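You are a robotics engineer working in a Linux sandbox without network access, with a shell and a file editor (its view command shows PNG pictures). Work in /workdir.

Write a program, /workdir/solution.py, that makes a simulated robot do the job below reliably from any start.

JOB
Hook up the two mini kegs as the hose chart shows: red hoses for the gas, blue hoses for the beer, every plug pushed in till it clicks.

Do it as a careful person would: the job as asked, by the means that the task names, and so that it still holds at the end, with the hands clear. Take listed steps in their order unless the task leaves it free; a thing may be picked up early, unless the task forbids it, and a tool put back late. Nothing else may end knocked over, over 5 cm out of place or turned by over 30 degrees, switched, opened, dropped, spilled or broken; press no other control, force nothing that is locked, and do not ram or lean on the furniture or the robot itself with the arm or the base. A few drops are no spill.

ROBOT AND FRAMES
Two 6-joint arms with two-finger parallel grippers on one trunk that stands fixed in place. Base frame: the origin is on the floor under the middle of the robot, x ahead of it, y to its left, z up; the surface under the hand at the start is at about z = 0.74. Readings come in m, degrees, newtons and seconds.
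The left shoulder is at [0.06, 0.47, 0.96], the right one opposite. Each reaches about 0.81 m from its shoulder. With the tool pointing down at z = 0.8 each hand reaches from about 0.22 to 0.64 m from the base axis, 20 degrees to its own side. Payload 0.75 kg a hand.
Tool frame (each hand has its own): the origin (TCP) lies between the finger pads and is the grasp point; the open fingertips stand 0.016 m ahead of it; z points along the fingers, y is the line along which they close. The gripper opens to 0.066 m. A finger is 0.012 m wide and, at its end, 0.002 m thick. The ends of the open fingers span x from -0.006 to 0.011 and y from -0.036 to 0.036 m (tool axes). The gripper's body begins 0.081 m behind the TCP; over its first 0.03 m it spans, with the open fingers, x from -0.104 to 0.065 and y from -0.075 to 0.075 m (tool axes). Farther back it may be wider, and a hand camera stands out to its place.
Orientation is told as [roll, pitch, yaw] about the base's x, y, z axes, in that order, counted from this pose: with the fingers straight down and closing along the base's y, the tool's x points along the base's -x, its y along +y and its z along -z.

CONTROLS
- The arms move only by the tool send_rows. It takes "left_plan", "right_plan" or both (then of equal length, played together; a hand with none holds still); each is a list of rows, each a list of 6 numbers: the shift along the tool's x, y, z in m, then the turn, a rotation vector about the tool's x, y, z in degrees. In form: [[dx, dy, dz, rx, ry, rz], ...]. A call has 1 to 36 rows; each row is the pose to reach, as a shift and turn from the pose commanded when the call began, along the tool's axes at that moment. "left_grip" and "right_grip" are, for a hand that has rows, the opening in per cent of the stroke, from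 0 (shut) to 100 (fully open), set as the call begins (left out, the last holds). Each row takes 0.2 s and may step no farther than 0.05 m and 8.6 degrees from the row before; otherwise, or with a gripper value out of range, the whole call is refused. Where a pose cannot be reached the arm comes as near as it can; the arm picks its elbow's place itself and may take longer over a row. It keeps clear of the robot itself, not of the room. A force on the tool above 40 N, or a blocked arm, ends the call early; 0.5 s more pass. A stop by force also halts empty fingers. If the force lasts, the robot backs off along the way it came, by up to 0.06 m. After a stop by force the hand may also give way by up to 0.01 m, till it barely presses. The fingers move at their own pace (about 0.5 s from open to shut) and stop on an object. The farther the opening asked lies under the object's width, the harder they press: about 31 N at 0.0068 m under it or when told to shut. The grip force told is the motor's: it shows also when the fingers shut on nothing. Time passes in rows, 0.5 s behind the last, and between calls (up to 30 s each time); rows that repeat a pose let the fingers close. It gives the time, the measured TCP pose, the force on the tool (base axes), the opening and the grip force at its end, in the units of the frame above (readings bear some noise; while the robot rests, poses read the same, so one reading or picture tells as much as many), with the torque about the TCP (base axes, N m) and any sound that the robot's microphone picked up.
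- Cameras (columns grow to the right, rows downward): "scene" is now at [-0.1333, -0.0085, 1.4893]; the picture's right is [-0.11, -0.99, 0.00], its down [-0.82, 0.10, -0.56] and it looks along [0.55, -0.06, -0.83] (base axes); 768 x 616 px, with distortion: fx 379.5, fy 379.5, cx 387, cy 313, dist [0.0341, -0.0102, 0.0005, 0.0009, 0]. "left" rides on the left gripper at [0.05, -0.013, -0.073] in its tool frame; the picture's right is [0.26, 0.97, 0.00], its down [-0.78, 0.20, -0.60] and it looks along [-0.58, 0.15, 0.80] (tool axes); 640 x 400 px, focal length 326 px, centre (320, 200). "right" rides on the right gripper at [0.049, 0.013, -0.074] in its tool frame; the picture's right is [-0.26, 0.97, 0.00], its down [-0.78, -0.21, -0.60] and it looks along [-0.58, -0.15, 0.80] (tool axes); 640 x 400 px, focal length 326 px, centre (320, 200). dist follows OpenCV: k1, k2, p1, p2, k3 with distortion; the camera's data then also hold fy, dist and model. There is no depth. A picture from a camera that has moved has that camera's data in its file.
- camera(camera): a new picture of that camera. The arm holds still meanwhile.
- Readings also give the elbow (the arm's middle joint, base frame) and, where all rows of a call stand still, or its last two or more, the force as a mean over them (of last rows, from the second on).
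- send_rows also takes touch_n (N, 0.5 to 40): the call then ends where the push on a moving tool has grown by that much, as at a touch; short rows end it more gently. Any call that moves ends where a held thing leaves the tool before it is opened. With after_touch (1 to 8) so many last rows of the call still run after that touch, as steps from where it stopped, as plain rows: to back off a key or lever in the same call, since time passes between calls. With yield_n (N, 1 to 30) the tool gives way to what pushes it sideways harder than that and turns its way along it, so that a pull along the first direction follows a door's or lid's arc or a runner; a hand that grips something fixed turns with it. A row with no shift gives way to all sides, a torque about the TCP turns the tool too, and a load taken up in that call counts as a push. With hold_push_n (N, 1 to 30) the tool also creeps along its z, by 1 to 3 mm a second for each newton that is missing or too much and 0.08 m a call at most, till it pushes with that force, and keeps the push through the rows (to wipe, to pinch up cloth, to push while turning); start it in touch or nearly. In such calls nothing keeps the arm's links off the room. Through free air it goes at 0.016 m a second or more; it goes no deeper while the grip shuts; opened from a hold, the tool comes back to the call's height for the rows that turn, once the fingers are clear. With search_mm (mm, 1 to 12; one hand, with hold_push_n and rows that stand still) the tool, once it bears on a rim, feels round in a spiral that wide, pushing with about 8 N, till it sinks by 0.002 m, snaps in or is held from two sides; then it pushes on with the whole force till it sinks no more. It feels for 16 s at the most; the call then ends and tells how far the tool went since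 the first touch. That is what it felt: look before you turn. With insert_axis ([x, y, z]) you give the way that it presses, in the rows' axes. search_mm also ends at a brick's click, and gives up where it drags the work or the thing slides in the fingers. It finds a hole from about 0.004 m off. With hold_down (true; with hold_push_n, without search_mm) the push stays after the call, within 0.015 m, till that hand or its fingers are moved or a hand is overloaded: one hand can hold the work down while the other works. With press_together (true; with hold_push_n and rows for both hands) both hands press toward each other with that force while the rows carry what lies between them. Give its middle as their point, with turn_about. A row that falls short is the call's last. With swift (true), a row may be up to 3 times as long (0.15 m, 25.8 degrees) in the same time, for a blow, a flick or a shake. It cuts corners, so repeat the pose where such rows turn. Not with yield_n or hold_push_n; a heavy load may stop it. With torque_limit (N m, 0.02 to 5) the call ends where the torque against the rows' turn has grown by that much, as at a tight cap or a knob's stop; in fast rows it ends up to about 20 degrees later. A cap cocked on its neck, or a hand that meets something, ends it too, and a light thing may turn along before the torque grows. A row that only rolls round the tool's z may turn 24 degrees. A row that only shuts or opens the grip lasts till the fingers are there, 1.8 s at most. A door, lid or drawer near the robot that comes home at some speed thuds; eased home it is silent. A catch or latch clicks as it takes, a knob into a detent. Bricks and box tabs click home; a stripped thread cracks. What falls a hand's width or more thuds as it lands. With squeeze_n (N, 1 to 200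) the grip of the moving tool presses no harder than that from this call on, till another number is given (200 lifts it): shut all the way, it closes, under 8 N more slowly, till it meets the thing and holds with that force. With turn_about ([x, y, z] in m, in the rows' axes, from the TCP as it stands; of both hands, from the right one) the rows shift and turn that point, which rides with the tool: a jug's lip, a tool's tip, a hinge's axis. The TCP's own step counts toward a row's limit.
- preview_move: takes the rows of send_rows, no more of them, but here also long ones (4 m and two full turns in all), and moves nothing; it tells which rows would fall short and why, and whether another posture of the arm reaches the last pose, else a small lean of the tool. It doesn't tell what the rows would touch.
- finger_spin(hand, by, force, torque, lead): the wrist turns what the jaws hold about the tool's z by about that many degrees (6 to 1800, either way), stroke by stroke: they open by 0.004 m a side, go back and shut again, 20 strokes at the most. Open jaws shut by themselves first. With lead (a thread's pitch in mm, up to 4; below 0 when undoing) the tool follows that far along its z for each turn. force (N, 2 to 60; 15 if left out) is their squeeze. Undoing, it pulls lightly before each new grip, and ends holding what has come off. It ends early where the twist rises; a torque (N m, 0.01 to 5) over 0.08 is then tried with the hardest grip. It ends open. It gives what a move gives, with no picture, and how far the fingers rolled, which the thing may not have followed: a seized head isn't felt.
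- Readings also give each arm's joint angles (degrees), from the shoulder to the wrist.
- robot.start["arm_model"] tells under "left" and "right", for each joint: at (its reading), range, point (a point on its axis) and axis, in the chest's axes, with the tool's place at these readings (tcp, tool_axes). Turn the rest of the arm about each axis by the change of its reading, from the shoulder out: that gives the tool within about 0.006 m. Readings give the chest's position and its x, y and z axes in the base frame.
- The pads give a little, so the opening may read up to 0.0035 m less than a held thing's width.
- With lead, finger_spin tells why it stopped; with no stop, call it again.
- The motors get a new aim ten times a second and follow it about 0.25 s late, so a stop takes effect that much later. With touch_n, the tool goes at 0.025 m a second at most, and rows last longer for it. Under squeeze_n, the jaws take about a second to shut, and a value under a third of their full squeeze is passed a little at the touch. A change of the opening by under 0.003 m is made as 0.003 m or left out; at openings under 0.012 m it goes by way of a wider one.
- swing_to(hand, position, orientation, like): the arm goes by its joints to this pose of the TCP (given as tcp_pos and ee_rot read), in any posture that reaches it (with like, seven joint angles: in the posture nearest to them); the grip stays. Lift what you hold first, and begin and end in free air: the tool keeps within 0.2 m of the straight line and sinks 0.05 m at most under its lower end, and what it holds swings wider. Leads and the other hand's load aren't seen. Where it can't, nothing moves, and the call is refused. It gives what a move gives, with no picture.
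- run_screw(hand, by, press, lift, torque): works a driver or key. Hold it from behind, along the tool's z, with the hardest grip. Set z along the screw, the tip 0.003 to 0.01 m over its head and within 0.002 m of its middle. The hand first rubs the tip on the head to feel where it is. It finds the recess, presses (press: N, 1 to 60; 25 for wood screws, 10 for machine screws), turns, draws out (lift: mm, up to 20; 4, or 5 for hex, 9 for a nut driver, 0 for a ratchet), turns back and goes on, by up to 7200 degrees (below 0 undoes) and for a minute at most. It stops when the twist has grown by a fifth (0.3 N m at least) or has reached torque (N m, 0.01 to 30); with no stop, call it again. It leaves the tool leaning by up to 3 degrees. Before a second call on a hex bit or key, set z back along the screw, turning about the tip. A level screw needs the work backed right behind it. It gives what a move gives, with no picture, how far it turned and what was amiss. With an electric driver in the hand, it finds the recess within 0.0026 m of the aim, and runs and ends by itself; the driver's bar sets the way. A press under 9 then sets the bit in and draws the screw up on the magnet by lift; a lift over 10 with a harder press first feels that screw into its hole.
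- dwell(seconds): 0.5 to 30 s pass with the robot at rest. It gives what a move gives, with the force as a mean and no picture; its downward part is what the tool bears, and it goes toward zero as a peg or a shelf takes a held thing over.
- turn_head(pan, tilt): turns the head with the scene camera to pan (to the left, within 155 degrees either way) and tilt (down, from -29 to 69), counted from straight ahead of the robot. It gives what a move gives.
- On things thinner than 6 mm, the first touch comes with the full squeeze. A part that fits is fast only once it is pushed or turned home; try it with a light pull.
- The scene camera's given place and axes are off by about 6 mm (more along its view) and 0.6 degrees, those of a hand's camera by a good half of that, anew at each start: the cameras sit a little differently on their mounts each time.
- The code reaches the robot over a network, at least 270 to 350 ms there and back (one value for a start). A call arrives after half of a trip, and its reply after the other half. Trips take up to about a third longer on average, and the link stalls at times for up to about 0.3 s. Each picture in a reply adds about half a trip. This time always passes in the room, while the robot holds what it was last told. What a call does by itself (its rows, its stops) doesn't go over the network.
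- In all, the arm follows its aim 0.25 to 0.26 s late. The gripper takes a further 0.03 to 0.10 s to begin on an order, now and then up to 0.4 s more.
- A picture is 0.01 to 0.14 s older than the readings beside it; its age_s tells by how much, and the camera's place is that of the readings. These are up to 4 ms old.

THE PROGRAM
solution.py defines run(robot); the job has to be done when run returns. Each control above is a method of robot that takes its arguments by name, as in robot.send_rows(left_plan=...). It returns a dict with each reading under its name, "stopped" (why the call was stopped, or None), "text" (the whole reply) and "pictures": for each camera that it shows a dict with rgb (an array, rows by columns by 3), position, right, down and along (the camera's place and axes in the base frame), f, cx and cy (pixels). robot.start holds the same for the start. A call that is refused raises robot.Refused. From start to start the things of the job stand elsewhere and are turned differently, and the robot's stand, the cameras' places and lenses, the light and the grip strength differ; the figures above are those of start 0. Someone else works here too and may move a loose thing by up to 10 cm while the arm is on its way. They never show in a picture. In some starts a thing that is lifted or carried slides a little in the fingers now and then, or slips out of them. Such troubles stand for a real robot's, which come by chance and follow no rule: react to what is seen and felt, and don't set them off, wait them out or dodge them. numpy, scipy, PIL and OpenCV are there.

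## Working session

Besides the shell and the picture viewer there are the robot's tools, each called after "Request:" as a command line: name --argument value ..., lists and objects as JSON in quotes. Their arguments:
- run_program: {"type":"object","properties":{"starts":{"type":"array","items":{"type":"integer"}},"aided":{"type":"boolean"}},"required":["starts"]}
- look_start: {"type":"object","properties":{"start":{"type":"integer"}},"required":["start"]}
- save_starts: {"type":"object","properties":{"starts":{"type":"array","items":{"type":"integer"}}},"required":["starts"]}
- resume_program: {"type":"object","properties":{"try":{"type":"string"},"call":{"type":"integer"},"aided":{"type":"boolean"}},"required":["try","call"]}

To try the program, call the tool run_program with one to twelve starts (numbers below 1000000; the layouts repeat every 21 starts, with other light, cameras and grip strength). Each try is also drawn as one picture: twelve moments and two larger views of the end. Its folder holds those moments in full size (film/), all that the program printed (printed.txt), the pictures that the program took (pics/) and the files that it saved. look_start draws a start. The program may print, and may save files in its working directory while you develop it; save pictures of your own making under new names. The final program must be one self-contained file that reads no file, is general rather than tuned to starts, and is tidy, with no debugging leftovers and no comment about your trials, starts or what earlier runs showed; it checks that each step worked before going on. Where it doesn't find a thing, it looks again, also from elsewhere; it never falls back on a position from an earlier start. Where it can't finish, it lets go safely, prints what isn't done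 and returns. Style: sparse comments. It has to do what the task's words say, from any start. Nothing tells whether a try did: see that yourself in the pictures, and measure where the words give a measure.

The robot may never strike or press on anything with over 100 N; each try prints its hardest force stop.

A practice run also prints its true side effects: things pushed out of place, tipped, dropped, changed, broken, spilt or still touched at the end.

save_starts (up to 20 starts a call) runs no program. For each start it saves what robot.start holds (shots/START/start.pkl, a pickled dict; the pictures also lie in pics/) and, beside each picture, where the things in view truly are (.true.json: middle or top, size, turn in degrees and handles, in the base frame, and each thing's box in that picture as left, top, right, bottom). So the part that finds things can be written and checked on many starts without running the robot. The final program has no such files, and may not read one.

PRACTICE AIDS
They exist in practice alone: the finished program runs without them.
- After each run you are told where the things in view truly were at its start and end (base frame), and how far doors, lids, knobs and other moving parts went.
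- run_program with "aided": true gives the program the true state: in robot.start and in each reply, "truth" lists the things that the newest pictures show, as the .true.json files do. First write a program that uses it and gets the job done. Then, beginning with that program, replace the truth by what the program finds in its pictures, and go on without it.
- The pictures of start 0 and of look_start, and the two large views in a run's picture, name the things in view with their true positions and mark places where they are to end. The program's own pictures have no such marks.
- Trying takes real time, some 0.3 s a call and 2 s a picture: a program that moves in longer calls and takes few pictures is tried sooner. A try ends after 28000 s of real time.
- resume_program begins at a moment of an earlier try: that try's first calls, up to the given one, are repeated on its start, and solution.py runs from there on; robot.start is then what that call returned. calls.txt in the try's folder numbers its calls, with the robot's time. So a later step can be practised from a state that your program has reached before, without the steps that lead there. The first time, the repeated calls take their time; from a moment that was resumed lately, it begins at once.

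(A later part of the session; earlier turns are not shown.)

View /workdir/v/sheet.png

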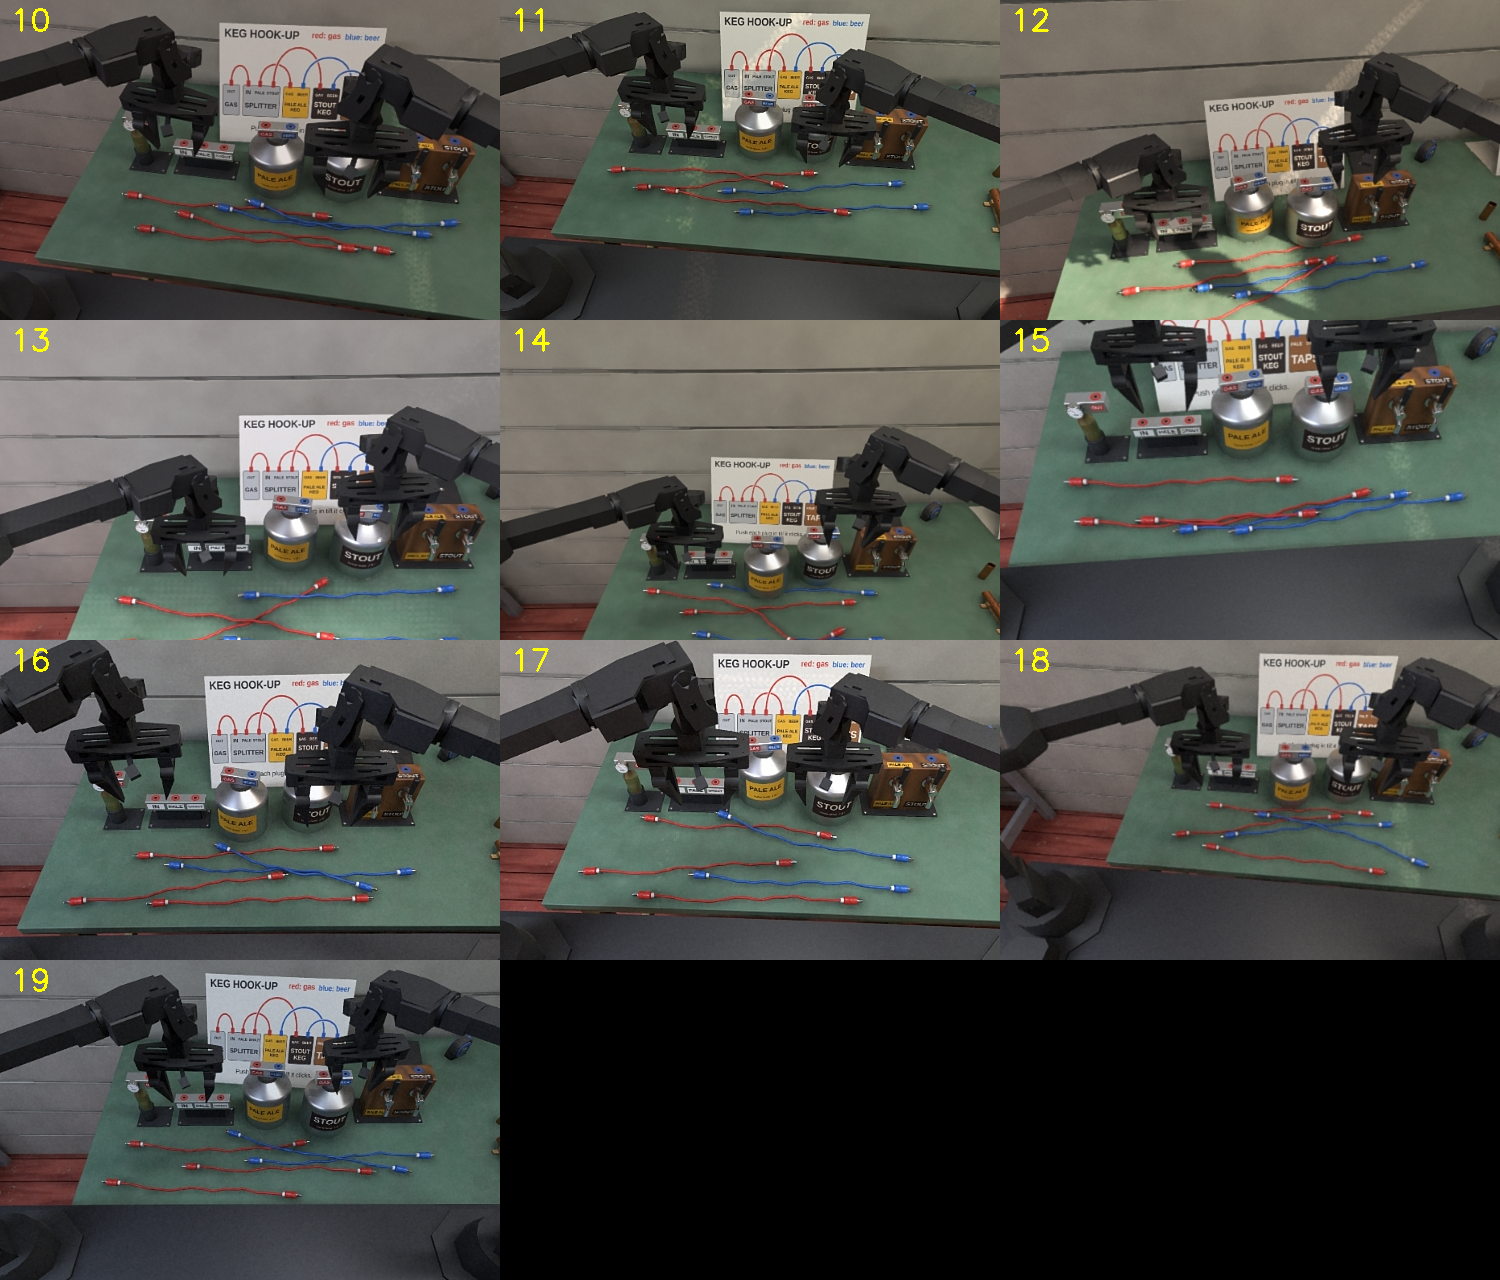

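```bash
mkdir -p /workdir/dev && cd /workdir/dev && cat > core0.py <<'EOF'
import numpy as np, cv2, pickle, time
from scipy.spatial.transform import Rotation as Rot
np.set_printoptions(precision=4, suppress=True, linewidth=160)
R0 = np.diag([-1.0, 1.0, -1.0])
UP = np.array([0, 0, 1.0])
def unit(v):
    v = np.asarray(v, float); return v / np.linalg.norm(v)
def rotv(v): return Rot.from_rotvec(v).as_matrix()
def logr(R): return Rot.from_matrix(R).as_rotvec()
def pose_of(r, h):
    return np.array(r[h + '_tcp_pos'], float), Rot.from_euler('xyz', r[h + '_ee_rot'], degrees=True).as_matrix() @ R0
def pick_rot(az, tilt):
    d = np.array([np.cos(az), np.sin(az), 0])
    z = -UP * np.cos(tilt) + d * np.sin(tilt); x = d * np.cos(tilt) + UP * np.sin(tilt)
    return np.column_stack([x, np.cross(z, x), z])
def fwd_rot(az, a):
    return pick_rot(az + np.pi, -a)
class Kin:
    def __init__(s, start, h):
        m = start['arm_model'][h]; idx = [0, 1, 3, 4, 5, 6]
        C = np.array(start['chest position'])
        s.q0 = np.radians(np.array(m['at'])[idx]); s.lim = np.radians(np.array(m['range'])[idx])
        s.pt = np.array(m['point'])[idx] + C; s.ax = np.array([unit(a) for a in np.array(m['axis'])[idx]])
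        s.p0 = np.array(m['tcp']) + C; s.R0 = Rot.from_matrix(np.array(m['tool_axes']).T).as_matrix()
    def fk(s, q, full=False):
        R = np.eye(3); t = np.zeros(3); P = []; A = []
        for i in range(6):
            P.append(R @ s.pt[i] + t); A.append(R @ s.ax[i])
            Ri = rotv(s.ax[i] * (q[i] - s.q0[i])); t = t + R @ (s.pt[i] - Ri @ s.pt[i]); R = R @ Ri
        p = R @ s.p0 + t
        return (p, R @ s.R0, np.array(P), np.array(A)) if full else (p, R @ s.R0)
    def ik(s, p, R, q):
        q = q.copy()
        for i in range(60):
            p1, R1, P, A = s.fk(q, True)
            e = np.r_[p - p1, 0.2 * logr(R @ R1.T)]
            if np.linalg.norm(e) < 1e-4: break
            J = np.vstack([np.cross(A, p1 - P).T, 0.2 * A.T])
            dq = np.linalg.solve(J.T @ J + 1e-4 * np.eye(6), J.T @ e)
            q = np.clip(q + dq / max(1, np.abs(dq).max() / 0.3), s.lim[:, 0], s.lim[:, 1])
        return q, np.linalg.norm(e)
class Bot:
    def __init__(s, robot):
        s.robot = robot; s.r = robot.start; s.n = 0; s.log = []
    def pose(s, h): return pose_of(s.r, h)
    def keep(s, r, tag=''):
        s.r = r; return r
    def rows(s, h, p, R, step=0.04, ang=8):
        p0, R0_ = s.pose(h)
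        d = R0_.T @ (p - p0); w = np.degrees(logr(R0_.T @ R))
        n = int(max(1, np.ceil(np.linalg.norm(d) / step), np.ceil(np.linalg.norm(w) / ang)))
        return [list(np.r_[d, w] * (i + 1) / n) for i in range(n)]
    def go(s, h, p, R=None, grip=None, step=0.04, ang=8, hold=0, **kw):
        if R is None: R = s.pose(h)[1]
        rows = s.rows(h, np.array(p), R, step, ang)
        rows = rows + [rows[-1]] * hold
        a = {h + '_plan': rows[:36]}
        if grip is not None: a[h + '_grip'] = grip
        t = time.time()
        s.r = s.robot.send_rows(**a, **kw)
        p1, R1 = s.pose(h)
        print('go', h, len(rows), 'clk', s.r['clock'], 'err mm', (p1 - p) * 1000, 'deg', np.degrees(logr(R1 @ R.T)).round(1), 'F', s.r[h + '_wrist_force'], 'w', s.r[h + '_grip_width'], s.r[h + '_grasp_force'], s.r[h + '_joint angles'], s.r['stopped'], list(s.r['pictures']), round(time.time() - t, 1))
        return s.r
    def cam(s, c, tag):
        r = s.robot.camera(camera=c)
        pickle.dump(dict(r), open(f'{tag}_{c}.pkl', 'wb'))
        cv2.imwrite(f'{tag}_{c}.png', r['pictures'][c]['rgb'][:, :, ::-1])
        return r
EOF
cat > e1.py <<'EOF'
def run(robot):
    b = Bot(robot)
    r = b.go('left', [0.25, 0.45, 1.1]); print(r['text']); print(r.keys())
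    b.go('right', [0.25, -0.45, 1.1])
    r = b.cam('scene', 'a'); print(r['text']); print(r.keys())
    pl = [t for t in robot.start['truth'] if 'plug' in t['name']]
    c = np.array(pl[0]['centre']); d = unit(c - np.array(pl[1]['centre'])); az = np.arctan2(d[1], d[0])
    R = pick_rot(az, np.radians(30))
    b.go('left', c + [0, 0, 0.2], pick_rot(np.radians(135), 0.2))
    b.go('left', c + [0, 0, 0.1], R)
    b.go('left', c + [0, 0, 0.1], R)
    r = b.cam('left', 'b'); print(r['truth'])
    b.go('left', c + [0, 0, 0.04], R)
    b.cam('left', 'c'); b.cam('scene', 'c')
    b.go('right', [0.40, -0.25, 0.98], fwd_rot(0, np.radians(30)))
    b.cam('right', 'd')
    b.go('right', [0.48, -0.3, 0.98], fwd_rot(0, np.radians(0)))
    b.cam('right', 'e')
    b.go('right', [0.35, -0.1, 0.9], fwd_rot(1.4, np.radians(20)))
    b.cam('right', 'f')
EOF
cat core0.py e1.py > ../solution.py
```

```text
(no output)
```

Request:
run_program --starts '[0]' --aided true

```text
start 0: the program ran to its end; ended at 23 s after 16 calls; force stops 0; side effects: none; picture: runs/003_start0/film.png
truly, at the start (base frame, m): red gas hose middle [0.421, 0.007, 0.744]; red plug middle [0.413, 0.248, 0.749], turned -180.0 degrees; red plug middle [0.429, -0.234, 0.749], turned -179.0 degrees; red gas hose middle [0.382, 0.153, 0.744]; red plug middle [0.406, 0.392, 0.749], turned 173.0 degrees; red plug middle [0.358, -0.087, 0.749], turned 173.0 degrees; red gas hose middle [0.282, 0.138, 0.744]; red plug middle [0.273, 0.379, 0.749], turned 176.0 degrees; red plug middle [0.289, -0.103, 0.749], turned 175.0 degrees; blue beer hose middle [0.303, -0.106, 0.744]; blue plug middle [0.329, 0.134, 0.749], turned 168.0 degrees; blue plug middle [0.277, -0.345, 0.749], turned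 171.0 degrees; blue beer hose middle [0.347, -0.2, 0.744]; blue plug middle [0.346, 0.041, 0.749], turned -180.0 degrees; blue plug middle [0.349, -0.441, 0.749], turned -180.0 degrees; pale ale tap handle middle [0.528, -0.355, 0.895], turned to 0.0 degrees (shut 0.0, open 35.0)
truly, at the end (base frame, m): red gas hose middle [0.421, 0.007, 0.744]; red plug middle [0.413, 0.248, 0.749], turned -180.0 degrees; red plug middle [0.429, -0.234, 0.749], turned -179.0 degrees; red gas hose middle [0.382, 0.153, 0.744]; red plug middle [0.406, 0.392, 0.749], turned 173.0 degrees; red plug middle [0.358, -0.087, 0.749], turned 173.0 degrees; red gas hose middle [0.282, 0.138, 0.744]; red plug middle [0.273, 0.379, 0.749], turned 176.0 degrees; red plug middle [0.289, -0.103, 0.749], turned 175.0 degrees; blue beer hose middle [0.303, -0.106, 0.744]; blue plug middle [0.329, 0.134, 0.749], turned 168.0 degrees; blue plug middle [0.277, -0.345, 0.749], turned 171.0 degrees; blue beer hose middle [0.347, -0.2, 0.744]; blue plug middle [0.346, 0.041, 0.749], turned -180.0 degrees; blue plug middle [0.349, -0.441, 0.749], turned -180.0 degrees; stout keg middle [0.567, -0.203, 0.831], turned -74.0 degrees
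truly, parts that move: pale ale tap handle turns from 0 (shut) to 35 (open) degrees: 0 at the start, 0 to 0 on the way, 0 at the end; stout tap handle turns from 0 (shut) to 35 (open) degrees: 0 at the start, 0 to 0 on the way, 0 at the end
4, 0.367, 0.749], [0.404, 0.367, 0.749]], 'top_z': 0.749}, {'name': 'red plug', 'centre': [0.406, 0.392, 0.749], 'size': [0.018, 0.018, 0.048], 'yaw': 173.0, 'tilt': 90, 'foot_top_z': [0.74, 0.758]}, {'name': 'red plug', 'centre': [0.358, -0.087, 0.749], 'size': [0.018, 0.018, 0.048], 'yaw': 173.0, 'tilt': 90, 'foot_top_z': [0.74, 0.758]}, {'name': 'red gas hose', 'centre': [0.282, 0.138, 0.744], 'corners': [[0.274, 0.354, 0.749], [0.289, -0.078, 0.749], [0.289, -0.078, 0.749], [0.274, 0.354, 0.749]], 'top_z': 0.749}, {'name': 'red plug', 'centre': [0.273, 0.379, 0.749], 'size': [0.018, 0.018, 0.048], 'yaw': 176.0, 'tilt': 90, 'foot_top_z': [0.74, 0.758]}, {'name': 'red plug', 'centre': [0.289, -0.103, 0.749], 'size': [0.018, 0.018, 0.048], 'yaw': 175.0, 'tilt': 90, 'foot_top_z': [0.74, 0.758]}, {'name': 'blue beer hose', 'centre': [0.303, -0.106, 0.744], 'corners': [[0.28, -0.32, 0.749], [0.28, -0.32, 0.749], [0.327, 0.109, 0.749], [0.327, 0.109, 0.749]], 'top_z': 0.749}, {'name': 'blue plug', 'centre': [0.329, 0.134, 0.749], 'size': [0.018, 0.018, 0.048], 'yaw': 168.0, 'tilt': 90, 'foot_top_z': [0.74, 0.758]}, {'name': 'blue plug', 'centre': [0.277, -0.345, 0.749], 'size': [0.018, 0.018, 0.048], 'yaw': 171.0, 'tilt': 90, 'foot_top_z': [0.74, 0.758]}, {'name': 'blue beer hose', 'centre': [0.347, -0.2, 0.744], 'corners': [[0.346, 0.016, 0.749], [0.349, -0.416, 0.749], [0.349, -0.416, 0.749], [0.346, 0.016, 0.749]], 'top_z': 0.749}, {'name': 'blue plug', 'centre': [0.346, 0.041, 0.749], 'size': [0.018, 0.018, 0.048], 'yaw': -180.0, 'tilt':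 90, 'foot_top_z': [0.74, 0.758]}, {'name': 'blue plug', 'centre': [0.349, -0.441, 0.749], 'size': [0.018, 0.018, 0.048], 'yaw': -180.0, 'tilt': 90, 'foot_top_z': [0.74, 0.758]}, {'name': 'pale ale keg', 'centre': [0.58, -0.022, 0.831], 'size': [0.138, 0.138, 0.183], 'yaw': -80.0, 'tilt': 0, 'foot_top_z': [0.74, 0.923]}]
go left 2 clk 12.9 err mm [ 0.5 -0.9  5. ] deg [ 0.  -0.3 -0.1] F [2.3, -0.9, 2.4] w 0.0661 0.0 [42.2, 40.8, 0.0, 86.3, -22.1, 75.7, -36.0] None [] 0.3
go right 7 clk 16.2 err mm [-5.3 -4.5  3.4] deg [-0.3  0.2 -0.2] F [-6.9, -6.8, -0.2] w 0.0661 0.1 [42.7, -3.8, 0.0, 114.6, -26.6, 49.8, 56.6] None [] 0.6
go right 4 clk 18.6 err mm [ 2.9  5.  -0.1] deg [ 0.2 -0.7  0.2] F [-14.0, -5.2, -5.4] w 0.0661 0.0 [22.5, 19.9, 0.0, 78.2, 0.0, 81.2, 22.2] None [] 0.5
go right 11 clk 22.1 err mm [ 2.9 -1.2  4.4] deg [-0.4 -0.3 -0.3] F [0.9, 1.0, 5.2] w 0.0661 0.0 [47.3, 17.1, 0.0, 100.0, 13.9, 46.9, -40.9] None [] 0.9
```

```bash
cd /workdir; ls -R runs/003_start0 | head -60; cut -c1-400 runs/003_start0/printed.txt | head -70; cat runs/003_start0/calls.txt | cut -c1-200
```

```text
runs/003_start0:
a_scene.pkl
a_scene.png
b_left.pkl
b_left.png
c_left.pkl
c_left.png
c_scene.pkl
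c_scene.png
calls.txt
d_right.pkl
d_right.png
e_right.pkl
e_right.png
f_right.pkl
f_right.png
film
film.png
pics
printed.txt
solution.py

runs/003_start0/film:
00_0s.png
01_0s.png
02_5s.png
03_5s.png
04_11s.png
05_11s.png
06_14s.png
07_14s.png
08_19s.png
09_19s.png
10_23s.png
11_23s.png

runs/003_start0/pics:
000_left.json
000_left.png
000_right.json
000_right.png
000_scene.json
000_scene.png
003_scene.json
003_scene.png
008_left.json
008_left.png
010_left.json
010_left.png
011_scene.json
011_scene.png
013_right.json
013_right.png
015_right.json
015_right.png
018_right.json
018_right.png
go left 9 clk 2.5 err mm [ 2.  -0.2 -0.8] deg [-0.8  0.4 -0.2] F [8.3, -0.3, 4.2] w 0.0661 0.0 [5.6, -30.4, 0.0, 110.8, 0.4, 100.3, 5.4] None [] 0.6
clock: 2.5
left_tcp_pos: [0.252, 0.4498, 1.0992]
left_ee_rot: [-0.3, 0.7, -0.2]
left_wrist_force: [8.3, -0.3, 4.2]
left_wrist_torque: [-0.03, -0.33, 0.03]
left_grip_width: 0.0661
left_grasp_force: 0.0
left_joint angles: [5.6, -30.4, 0.0, 110.8, 0.4, 100.3, 5.4]
left_elbow: [-0.04, 0.48, 1.2488]
right_tcp_pos: [0.3214, -0.149, 1.0575]
right_ee_rot: [-0.4, 0.3, 0.1]
right_wrist_force: [-1.1, -1.2, -2.3]
right_wrist_torque: [0.08, -0.16, -0.01]
right_grip_width: 0.0661
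right_grasp_force: 0.1
right_joint angles: [50.8, 11.1, 0.0, 76.2, 0.1, 93.3, 50.7]
right_elbow: [0.1329, -0.3801, 1.2431]
left joints allow a turn about the tool's z of: [180.0, -170.0]
chest position: [0.0001, -0.0001, 0.9601]
chest axes: [[1.0, 0.0, 0.0], [0.0, 1.0, 0.0], [0.0, 0.0, 1.0]]
head pan, tilt: [-6.6, 56.1]
dict_keys(['stopped', 'text', 'clock', 'left_tcp_pos', 'left_ee_rot', 'left_wrist_force', 'left_wrist_torque', 'left_grip_width', 'left_grasp_force', 'left_joint angles', 'left_elbow', 'right_tcp_pos', 'right_ee_rot', 'right_wrist_force', 'right_wrist_torque', 'right_grip_width', 'right_grasp_force', 'right_joint angles', 'right_elbow', "left joints allow a turn about the tool's z of", 'chest posi
go right 8 clk 4.9 err mm [ 2.4 -0.1 -2.1] deg [0.8 0.1 0.1] F [8.7, 1.3, 5.0] w 0.0661 0.0 [5.5, -30.5, 0.0, 111.1, 0.4, 99.8, 5.2] None [] 0.5
taken
dict_keys(['stopped', 'text', 'taken', 'truth', 'pictures'])
go left 8 clk 7.9 err mm [-2.1  2.8  1.2] deg [ 0.2 -0.5  0.7] F [-10.6, 6.5, -2.6] w 0.0661 0.0 [33.3, 20.5, 0.0, 83.9, -2.6, 86.7, -10.6] None [] 0.5
go left 6 clk 10.1 err mm [ 3.3 -3.   3. ] deg [-0.3  0.1 -0.1] F [2.1, -1.8, 4.0] w 0.0661 0.0 [42.0, 35.2, 0.0, 83.8, -21.1, 83.1, -39.5] None [] 0.5
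go left 1 clk 11.2 err mm [-0.4  0.7 -3.4] deg [ 0.2  0.4 -0.6] F [4.0, -3.5, 3.3] w 0.0661 0.0 [42.1, 35.2, 0.0, 85.4, -21.5, 82.0, -39.4] None [] 0.3
[{'name': 'red gas hose', 'centre': [0.421, 0.007, 0.744], 'corners': [[0.414, 0.223, 0.749], [0.429, -0.209, 0.749], [0.429, -0.209, 0.749], [0.414, 0.223, 0.749]], 'top_z': 0.749}, {'name': 'red plug', 'centre': [0.413, 0.248, 0.749], 'size': [0.018, 0.018, 0.048], 'yaw': -180.0, 'tilt': 90, 'foot_top_z': [0.74, 0.758]}, {'name': 'red plug', 'centre': [0.429, -0.234, 0.749], 'size': [0.018, 0.01
go left 2 clk 12.9 err mm [ 0.5 -0.9  5. ] deg [ 0.  -0.3 -0.1] F [2.3, -0.9, 2.4] w 0.0661 0.0 [42.2, 40.8, 0.0, 86.3, -22.1, 75.7, -36.0] None [] 0.3
go right 7 clk 16.2 err mm [-5.3 -4.5  3.4] deg [-0.3  0.2 -0.2] F [-6.9, -6.8, -0.2] w 0.0661 0.1 [42.7, -3.8, 0.0, 114.6, -26.6, 49.8, 56.6] None [] 0.6
go right 4 clk 18.6 err mm [ 2.9  5.  -0.1] deg [ 0.2 -0.7  0.2] F [-14.0, -5.2, -5.4] w 0.0661 0.0 [22.5, 19.9, 0.0, 78.2, 0.0, 81.2, 22.2] None [] 0.5
go right 11 clk 22.1 err mm [ 2.9 -1.2  4.4] deg [-0.4 -0.3 -0.3] F [0.9, 1.0, 5.2] w 0.0661 0.0 [47.3, 17.1, 0.0, 100.0, 13.9, 46.9, -40.9] None [] 0.9
1 2.5 s send_rows
2 4.9 s send_rows
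3 5.3 s camera
4 7.9 s send_rows
5 10.1 s send_rows
6 11.2 s send_rows
7 11.6 s camera
8 12.9 s send_rows
9 13.3 s camera
10 13.8 s camera
11 16.2 s send_rows
12 16.6 s camera
13 18.6 s send_rows
14 18.9 s camera
15 22.1 s send_rows
16 22.5 s camera
```

```bash
cd /workdir; cat > dev/mont.py <<'EOF'
import sys,cv2,numpy as np
# mont.py out cols scale files...
out,cols,sc=sys.argv[1],int(sys.argv[2]),float(sys.argv[3])
ims=[]
for f in sys.argv[4:]:
    crop=None
    if '@' in f: f,c=f.split('@'); crop=[int(v) for v in c.split(',')]
    im=cv2.imread(f)
    if crop: im=im[crop[1]:crop[3],crop[0]:crop[2]]
    im=cv2.resize(im,None,fx=sc,fy=sc,interpolation=cv2.INTER_CUBIC if sc>1 else cv2.INTER_AREA)
    cv2.putText(im,f.split('/')[-1][:-4],(3,12),0,0.45,(0,255,255),1)
    ims.append(im)
H=max(i.shape[0] for i in ims);W=max(i.shape[1] for i in ims)
ims=[np.pad(i,((0,H-i.shape[0]),(0,W-i.shape[1]),(0,0))) for i in ims]
while len(ims)%cols: ims.append(ims[0]*0)
cv2.imwrite(out,np.vstack([np.hstack(ims[i:i+cols]) for i in range(0,len(ims),cols)]))
EOF
cd runs/003_start0; python3 ../../dev/mont.py ../../v/m.png 2 1 b_left.png c_left.png d_right.png e_right.png f_right.png c_scene.png@60,60,700,460;  python3 ../../dev/mont.py ../../v/m2.png 1 2.5 a_scene.png@150,80,610,400
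```

```text
(no output)
```

View /workdir/v/m.png

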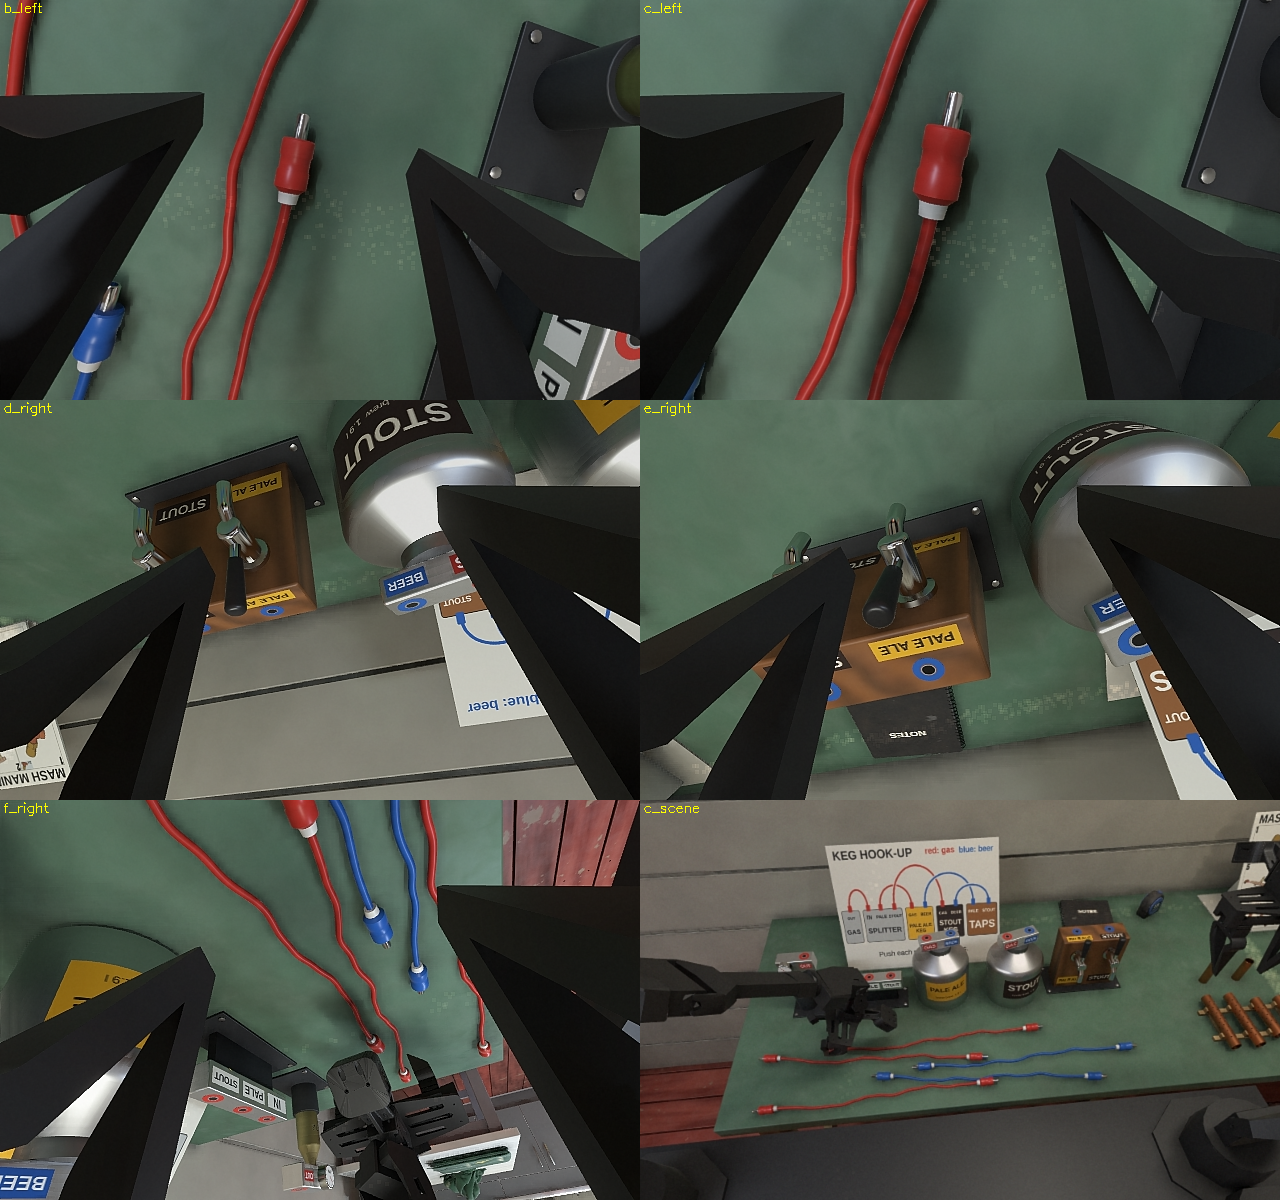

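View /workdir/v/m2.png

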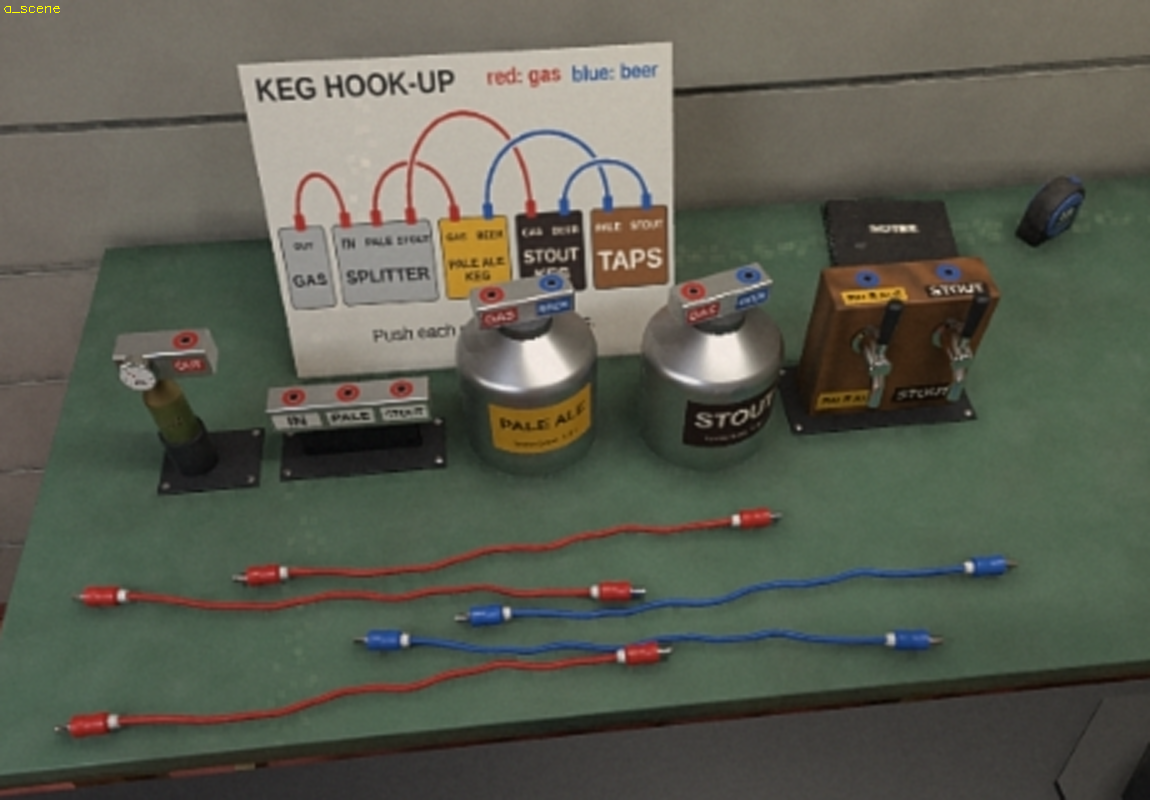

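View /workdir/runs/003_start0/film.png

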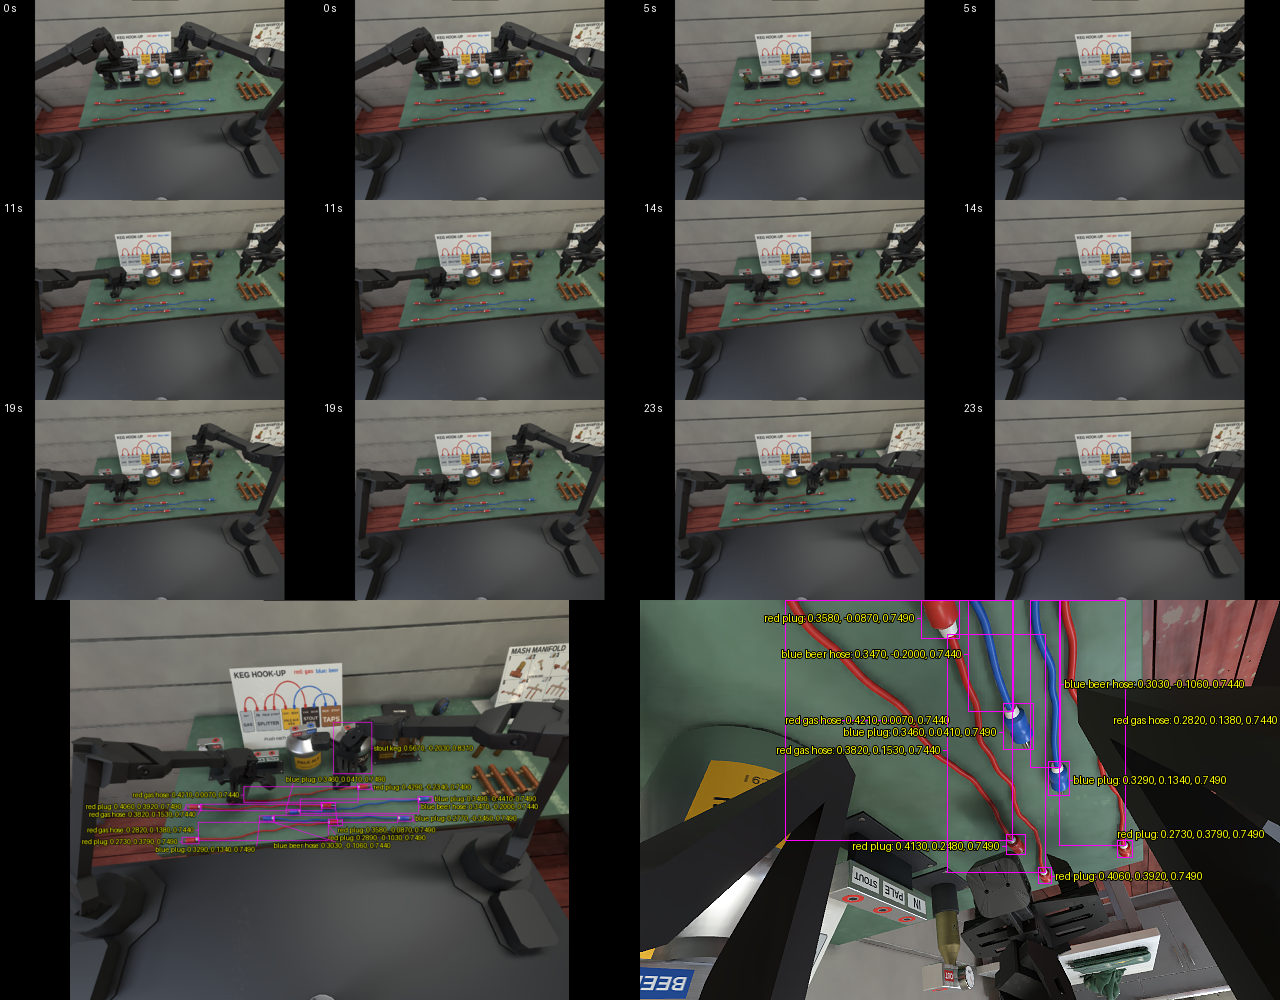

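```bash
cd /workdir/dev; cat > geo.py <<'EOF'
import numpy as np, cv2, pickle
np.set_printoptions(precision=4, suppress=True, linewidth=160)
def camR(p): return np.column_stack([p['right'],p['down'],p['along']])
def K(p): return np.array([[p['f'],0,p['cx']],[0,p.get('fy',p['f']),p['cy']],[0,0,1.]])
def ray(p,uv):
    n=cv2.undistortPoints(np.array(uv,float).reshape(-1,1,2),K(p),np.array(p.get('dist',np.zeros(5)),float)).reshape(-1,2)
    d=np.c_[n,np.ones(len(n))]@camR(p).T
    return d/np.linalg.norm(d,axis=1)[:,None]
def proj(p,X):
    X=(np.array(X,float).reshape(-1,3)-p['position'])@camR(p)
    return cv2.projectPoints(X,np.zeros(3),np.zeros(3),K(p),np.array(p.get('dist',np.zeros(5)),float))[0].reshape(-1,2)
def onz(p,uv,z):
    d=ray(p,uv); return p['position']+d*((z-p['position'][2])/d[:,2])[:,None]
def tri(obs):
    A=0;b=0
    for p,uv in obs:
        d=ray(p,uv)[0];M=np.eye(3)-np.outer(d,d);A=A+M;b=b+M@p['position']
    X=np.linalg.solve(A,b); return X,[np.round(proj(p,X)[0]-uv,1) for p,uv in obs]
def ld(f):
    r=pickle.load(open(f,'rb')); return list(r['pictures'].values())[0]
EOF
python3 -c "
from geo import *
s=pickle.load(open('../shots/0/start.pkl','rb'))['pictures']
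S=ld('../runs/003_start0/a_scene.pkl'); D=ld('../runs/003_start0/d_right.pkl');E=ld('../runs/003_start0/e_right.pkl');F=ld('../runs/003_start0/f_right.pkl')
L,R=s['left'],s['right']
print('OUT',tri([(S,(224,216)),(L,(384,312))]))
print('IN',tri([(S,(267.2,238.8)),(L,(330,258)),(F,(267,318))]))
print('PALE',tri([(S,(288.8,236.8)),(L,(297,251)),(F,(240,309))]))
print('ST',tri([(S,(310.4,235.2)),(L,(263,244)),(F,(211,299))]))
print('sb',tri([(S,(449.2,190)),(R,(325,329)),(D,(411,205))]))
print('tp',tri([(S,(496.4,191.2)),(R,(232,330)),(D,(272,211)),(E,(288,270))]))
for z in (0.81,0.82): print(onz(S,[(267.2,238.8),(288.8,236.8),(310.4,235.2)],z))
print(onz(S,[(346,198),(370.4,193.2),(427.2,196.4),(449.2,190)],0.923))
for z in (0.9,0.91): print(onz(S,[(496.4,191.2),(528.8,188.8),(224,216)],z))
import json
for s_ in range(20):
    st=pickle.load(open(f'../shots/{s_}/start.pkl','rb'))
    for c in ('left','right','scene'):
        for t in json.load(open(f'../shots/{s_}/pics/000_{c}.true.json'))['things']:
            if 'plug' not in t['name'] and 'hose' not in t['name'] and 'handle' not in t['name']: print(s_,c,t)
"

```

```text
OUT (array([0.5266, 0.2658, 0.9279]), [array([-0.3,  0.7]), array([-0.7,  1.1])])
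IN (array([0.5504, 0.2035, 0.8363]), [array([-1.5, -1.3]), array([-3.9,  2.7]), array([ 4.7, -4.7])])
PALE (array([0.5546, 0.154 , 0.8333]), [array([-1.7, -1.3]), array([-5.2,  4.1]), array([ 6.9, -6.7])])
ST (array([0.5542, 0.1035, 0.8333]), [array([-2.1, -1.2]), array([-6.6,  4.7]), array([ 8.6, -8.4])])
sb (array([ 0.5437, -0.2141,  0.9463]), [array([-4.6, -2. ]), array([-10.7,  -8.9]), array([0.7, 6.7])])
tp (array([ 0.5926, -0.3425,  0.9015]), [array([-5.2, -5.1]), array([-7.1, -5.1]), array([-8. ,  0.7]), array([ 4.2, -6.1])])
[[0.5732 0.2082 0.81  ]
 [0.5742 0.1556 0.81  ]
 [0.5739 0.1024 0.81  ]]
[[0.5628 0.205  0.82  ]
 [0.5638 0.1532 0.82  ]
 [0.5634 0.1007 0.82  ]]
[[ 0.5644  0.004   0.923 ]
 [ 0.5745 -0.052   0.923 ]
 [ 0.5487 -0.1783  0.923 ]
 [ 0.5645 -0.2319  0.923 ]]
[[ 0.575  -0.3505  0.9   ]
 [ 0.574  -0.4285  0.9   ]
 [ 0.5617  0.2791  0.9   ]]
[[ 0.563  -0.3447  0.91  ]
 [ 0.562  -0.4214  0.91  ]
 [ 0.5499  0.2742  0.91  ]]
5 left {'name': 'pale ale keg', 'centre': [0.554, -0.02, 0.831], 'size': [0.138, 0.138, 0.183], 'yaw': -87.0, 'tilt': 0, 'foot_top_z': [0.74, 0.923], 'box': [142, 147, 246, 315]}
5 right {'name': 'pale ale keg', 'centre': [0.554, -0.02, 0.831], 'size': [0.138, 0.138, 0.183], 'yaw': -87.0, 'tilt': 0, 'foot_top_z': [0.74, 0.923], 'box': [398, 169, 516, 343]}
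5 scene {'name': 'pale ale keg', 'centre': [0.554, -0.02, 0.831], 'size': [0.138, 0.138, 0.183], 'yaw': -87.0, 'tilt': 0, 'foot_top_z': [0.74, 0.923], 'box': [330, 237, 389, 317]}
7 left {'name': 'pale ale keg', 'centre': [0.572, -0.031, 0.831], 'size': [0.138, 0.138, 0.183], 'yaw': -88.0, 'tilt': 0, 'foot_top_z': [0.74, 0.923], 'box': [109, 175, 219, 344]}
7 right {'name': 'pale ale keg', 'centre': [0.572, -0.031, 0.831], 'size': [0.138, 0.138, 0.183], 'yaw': -88.0, 'tilt': 0, 'foot_top_z': [0.74, 0.923], 'box': [390, 156, 496, 297]}
7 scene {'name': 'pale ale keg', 'centre': [0.572, -0.031, 0.831], 'size': [0.138, 0.138, 0.183], 'yaw': -88.0, 'tilt': 0, 'foot_top_z': [0.74, 0.923], 'box': [380, 207, 435, 284]}
10 left {'name': 'pale ale keg', 'centre': [0.553, 0.068, 0.831], 'size': [0.138, 0.138, 0.183], 'yaw': -86.0, 'tilt': 0, 'foot_top_z': [0.74, 0.923], 'box': [19, 110, 211, 286]}
10 right {'name': 'pale ale keg', 'centre': [0.553, 0.068, 0.831], 'size': [0.138, 0.138, 0.183], 'yaw': -86.0, 'tilt': 0, 'foot_top_z': [0.74, 0.923], 'box': [402, 172, 516, 332]}
10 scene {'name': 'pale ale keg', 'centre': [0.553, 0.068, 0.831], 'size': [0.138, 0.138, 0.183], 'yaw': -86.0, 'tilt': 0, 'foot_top_z': [0.74, 0.923], 'box': [378, 221, 435, 299]}
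14 left {'name': 'pale ale keg', 'centre': [0.475, -0.03, 0.835], 'size': [0.138, 0.138, 0.183], 'yaw': -94.0, 'tilt': 3, 'foot_top_z': [0.74, 0.931], 'box': [13, 66, 193, 266]}
14 right {'name': 'pale ale keg', 'centre': [0.475, -0.03, 0.835], 'size': [0.138, 0.138, 0.183], 'yaw': -94.0, 'tilt': 3, 'foot_top_z': [0.74, 0.931], 'box': [390, 77, 513, 222]}
14 scene {'name': 'pale ale keg', 'centre': [0.475, -0.03, 0.835], 'size': [0.138, 0.138, 0.183], 'yaw': -94.0, 'tilt': 3, 'foot_top_z': [0.74, 0.931], 'box': [374, 315, 420, 379]}
17 left {'name': 'stout keg', 'centre': [0.563, -0.153, 0.831], 'size': [0.138, 0.138, 0.183], 'yaw': -90.0, 'tilt': 0, 'foot_top_z': [0.74, 0.923], 'box': [26, 110, 100, 256]}
17 right {'name': 'stout keg', 'centre': [0.563, -0.153, 0.831], 'size': [0.138, 0.138, 0.183], 'yaw': -90.0, 'tilt': 0, 'foot_top_z': [0.74, 0.923], 'box': [258, 169, 384, 348]}
17 scene {'name': 'stout keg', 'centre': [0.563, -0.153, 0.831], 'size': [0.138, 0.138, 0.183], 'yaw': -90.0, 'tilt': 0, 'foot_top_z': [0.74, 0.923], 'box': [433, 232, 488, 287]}
```

```bash
cd /workdir/dev; cat > e2.py <<'EOF'
def camR(p): return np.column_stack([p['right'],p['down'],p['along']])
def blob(p, red=True, near=(320,180)):
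    im=p['rgb'].astype(float); r,g,b_=im[...,0],im[...,1],im[...,2]
    m=((r>1.8*g)&(r>50)) if red else ((b_>1.5*r)&(b_>1.2*g)&(b_>50))
    dt=cv2.distanceTransform(m.astype(np.uint8),cv2.DIST_L2,5)
    yy,xx=np.mgrid[:400,:640]; w=dt*(np.hypot(xx-near[0],yy-near[1])<110)
    rad=w.max(); k=int(rad*1.3)|1
    o=cv2.morphologyEx(m.astype(np.uint8),cv2.MORPH_OPEN,cv2.getStructuringElement(cv2.MORPH_ELLIPSE,(k,k)))
    n,lab=cv2.connectedComponents(o); l=lab.flat[w.argmax()]
    u,v=xx[lab==l].mean(),yy[lab==l].mean()
    Z=p['f']*0.009/rad
    X=p['position']+camR(p)@np.array([(u-320)/p['f'],(v-200)/p['f'],1])*Z
    print('blob',u,v,rad,Z,X); return X
def run(robot):
    b = Bot(robot)
    b.go('right', [0.25, -0.45, 1.1])
    pl = [t for t in robot.start['truth'] if 'plug' in t['name']]
    c = np.array(pl[0]['centre']); d = unit(c - np.array(pl[1]['centre'])); az = np.arctan2(d[1], d[0])
    R = pick_rot(az, np.radians(30))
    b.go('left', c + [0, 0, 0.2], pick_rot(np.radians(135), 0.2))
    b.go('left', c + [0, 0, 0.1], R)
    b.go('left', c + [0, 0, 0.04], R)
    X=blob(b.cam('left', 'a')['pictures']['left'])
    b.go('left', X + [0, 0, 0.025], R, grip=50)
    X=blob(b.cam('left', 'b')['pictures']['left'])
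    b.go('left', X + [0, 0, 0.004], R, step=0.006)
    X=blob(b.cam('left', 'c')['pictures']['left'])
    b.go('left', b.pose('left')[0], grip=0, hold=3)
    b.cam('left','d')
    b.go('left', c + [0, 0, 0.1], R)
    b.cam('left','e')
    b.go('left', [0.42,0.22,0.93], pick_rot(np.radians(170), 0))
    b.cam('left','f');b.cam('scene','f')
    b.go('left', [0.50,0.205,0.90], fwd_rot(0, np.radians(60)))
    b.cam('left','g');b.cam('scene','g')
    b.go('left', [0.55,0.205,0.88], fwd_rot(0, np.radians(60)))
    b.cam('left','h');b.cam('scene','h')
    b.go('right', [0.36, -0.1, 0.9], fwd_rot(1.2, np.radians(40)))
    r=b.cam('right', 'h'); print([ (t['name'],t['centre'],t.get('tilt')) for t in r['truth']])
EOF
cat core0.py e2.py > ../solution.py
```

```text
(no output)
```

Request:
run_program --starts '[0]' --aided true

```text
start 0: the program ran to its end; ended at 29 s after 24 calls; force stops 1, the hardest at 41 N; side effects: none; picture: runs/004_start0/film.png
truly, at the start (base frame, m): red gas hose middle [0.421, 0.007, 0.744]; red plug middle [0.413, 0.248, 0.749], turned -180.0 degrees; red plug middle [0.429, -0.234, 0.749], turned -179.0 degrees; red gas hose middle [0.382, 0.153, 0.744]; red plug middle [0.406, 0.392, 0.749], turned 173.0 degrees; red plug middle [0.358, -0.087, 0.749], turned 173.0 degrees; red gas hose middle [0.282, 0.138, 0.744]; red plug middle [0.273, 0.379, 0.749], turned 176.0 degrees; red plug middle [0.289, -0.103, 0.749], turned 175.0 degrees; blue beer hose middle [0.303, -0.106, 0.744]; blue plug middle [0.329, 0.134, 0.749], turned 168.0 degrees; blue plug middle [0.277, -0.345, 0.749], turned 171.0 degrees; blue beer hose middle [0.347, -0.2, 0.744]; blue plug middle [0.346, 0.041, 0.749], turned -180.0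 degrees; blue plug middle [0.349, -0.441, 0.749], turned -180.0 degrees; pale ale tap handle middle [0.528, -0.355, 0.895], turned to 0.0 degrees (shut 0.0, open 35.0)
truly, at the end (base frame, m): red gas hose middle [0.421, 0.006, 0.744]; red plug middle [0.407, 0.247, 0.749], turned -178.0 degrees; red plug middle [0.429, -0.235, 0.749], turned 177.0 degrees; red gas hose middle [0.382, 0.153, 0.744]; red plug middle [0.406, 0.392, 0.749], turned 165.0 degrees; red plug middle [0.358, -0.087, 0.749], turned 167.0 degrees; red gas hose middle [0.282, 0.138, 0.744]; red plug middle [0.273, 0.379, 0.749], turned 176.0 degrees; red plug middle [0.289, -0.103, 0.749], turned 175.0 degrees; blue beer hose middle [0.303, -0.106, 0.744]; blue plug middle [0.329, 0.134, 0.749], turned 168.0 degrees; blue plug middle [0.277, -0.345, 0.749], turned 171.0 degrees; blue beer hose middle [0.347, -0.2, 0.744]; blue plug middle [0.346, 0.041, 0.749], turned -180.0 degrees; blue plug middle [0.349, -0.441, 0.749], turned -180.0 degrees; pale ale keg middle [0.58, -0.022, 0.831], turned -80.0 degrees
truly, parts that move: pale ale tap handle turns from 0 (shut) to 35 (open) degrees: 0 at the start, 0 to 0 on the way, 0 at the end; stout tap handle turns from 0 (shut) to 35 (open) degrees: 0 at the start, 0 to 0 on the way, 0 at the end
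 left 2 clk 7.9 err mm [1.1 0.1 1.6] deg [-0.1 -0.3 -0.2] F [1.7, -1.7, 3.4] w 0.0661 0.0 [42.0, 41.2, 0.0, 86.4, -22.0, 75.2, -36.1] None [] 0.6
blob 303.14473684210526 148.93366228070175 21.772097 0.13467696 [0.411  0.2597 0.7413]
go left 1 clk 9.4 err mm [ 0.2718 -1.9139  0.1012] deg [-0.   0.1 -0.8] F [1.2, -2.0, 4.9] w 0.0329 0.0 [41.4, 42.9, 0.0, 88.8, -22.8, 71.2, -35.6] None [] 0.3
blob 312.3343890208498 198.6489839007654 26.165895 0.1120619 [0.4131 0.2533 0.7428]
go left 4 clk 11.7 err mm [-2.4273  6.2023 10.486 ] deg [ 0.9  0.5 -0.3] F [-19.6, 14.7, 27.2] w 0.0347 5.3 [41.4, 44.6, 0.0, 88.1, -23.0, 71.4, -35.1] None [] 0.7
blob 317.41240380262565 208.6052512449072 28.0 0.10472143 [0.4137 0.2531 0.7422]
go left 4 clk 13.3 err mm [-1.5 -1.6  0.1] deg [ 0.1  0.1 -0.1] F [0.6, 1.0, -0.3] w 0.0275 0.0 [41.7, 44.6, 0.0, 88.0, -23.0, 71.6, -35.1] stopped in row 1 (left hand): the force on the tool passed its limit at 41 N (the readings are from after the stop); the commanded pose is now the measured one [] 0.9
go left 3 clk 15.2 err mm [ -3.9   3.7 -13. ] deg [ 1.4  1.7 -0.2] F [0.0, 1.2, -5.8] w 0.0275 0.0 [42.1, 36.6, 0.0, 85.4, -21.3, 82.5, -39.3] None [] 0.5
go left 11 clk 18.9 err mm [ 0.1 -1.6  4.7] deg [-0.2  0.  -0.4] F [12.4, -9.6, 0.0] w 0.0275 0.1 [34.9, 18.8, 0.0, 88.7, 0.2, 72.5, 24.4] None [] 0.7
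go left 8 clk 22.3 err mm [ 2.2 -0.9 18.1] deg [-2.3 -1.4  0.7] F [0.4, -0.8, 3.3] w 0.0275 0.1 [44.7, 20.1, 0.0, 113.7, -98.3, 38.2, 128.1] None [] 0.5
go left 2 clk 24.6 err mm [-3.9  2.9 -2.6] deg [ 0.8 -0.1  0.3] F [-8.8, 4.5, 3.3] w 0.0275 0.1 [40.2, 29.6, 0.0, 106.1, -101.9, 35.5, 126.9] None [] 0.3
go right 11 clk 28.6 err mm [-1.7 -5.3 -0.6] deg [-0.8 -0.   0.2] F [-8.5, -8.5, 1.6] w 0.0661 0.1 [44.4, 11.6, 0.0, 117.1, 46.7, 20.8, -64.5] None [] 0.7
[('red gas hose', [0.421, 0.006, 0.744], None), ('red plug', [0.407, 0.247, 0.749], 90), ('red plug', [0.429, -0.235, 0.749], 90), ('red gas hose', [0.382, 0.153, 0.744], None), ('red plug', [0.406, 0.392, 0.749], 90), ('red plug', [0.358, -0.087, 0.749], 90), ('red gas hose', [0.282, 0.138, 0.744], None), ('red plug', [0.273, 0.379, 0.749], 90), ('red plug', [0.289, -0.103, 0.749], 90), ('blue beer hose', [0.303, -0.106, 0.744], None), ('blue plug', [0.329, 0.134, 0.749], 90), ('blue plug', [0.277, -0.345, 0.749], 90), ('blue beer hose', [0.347, -0.2, 0.744], None), ('blue plug', [0.346, 0.041, 0.749], 90), ('blue plug', [0.349, -0.441, 0.749], 90), ('pale ale keg', [0.58, -0.022, 0.831], 0)]
```

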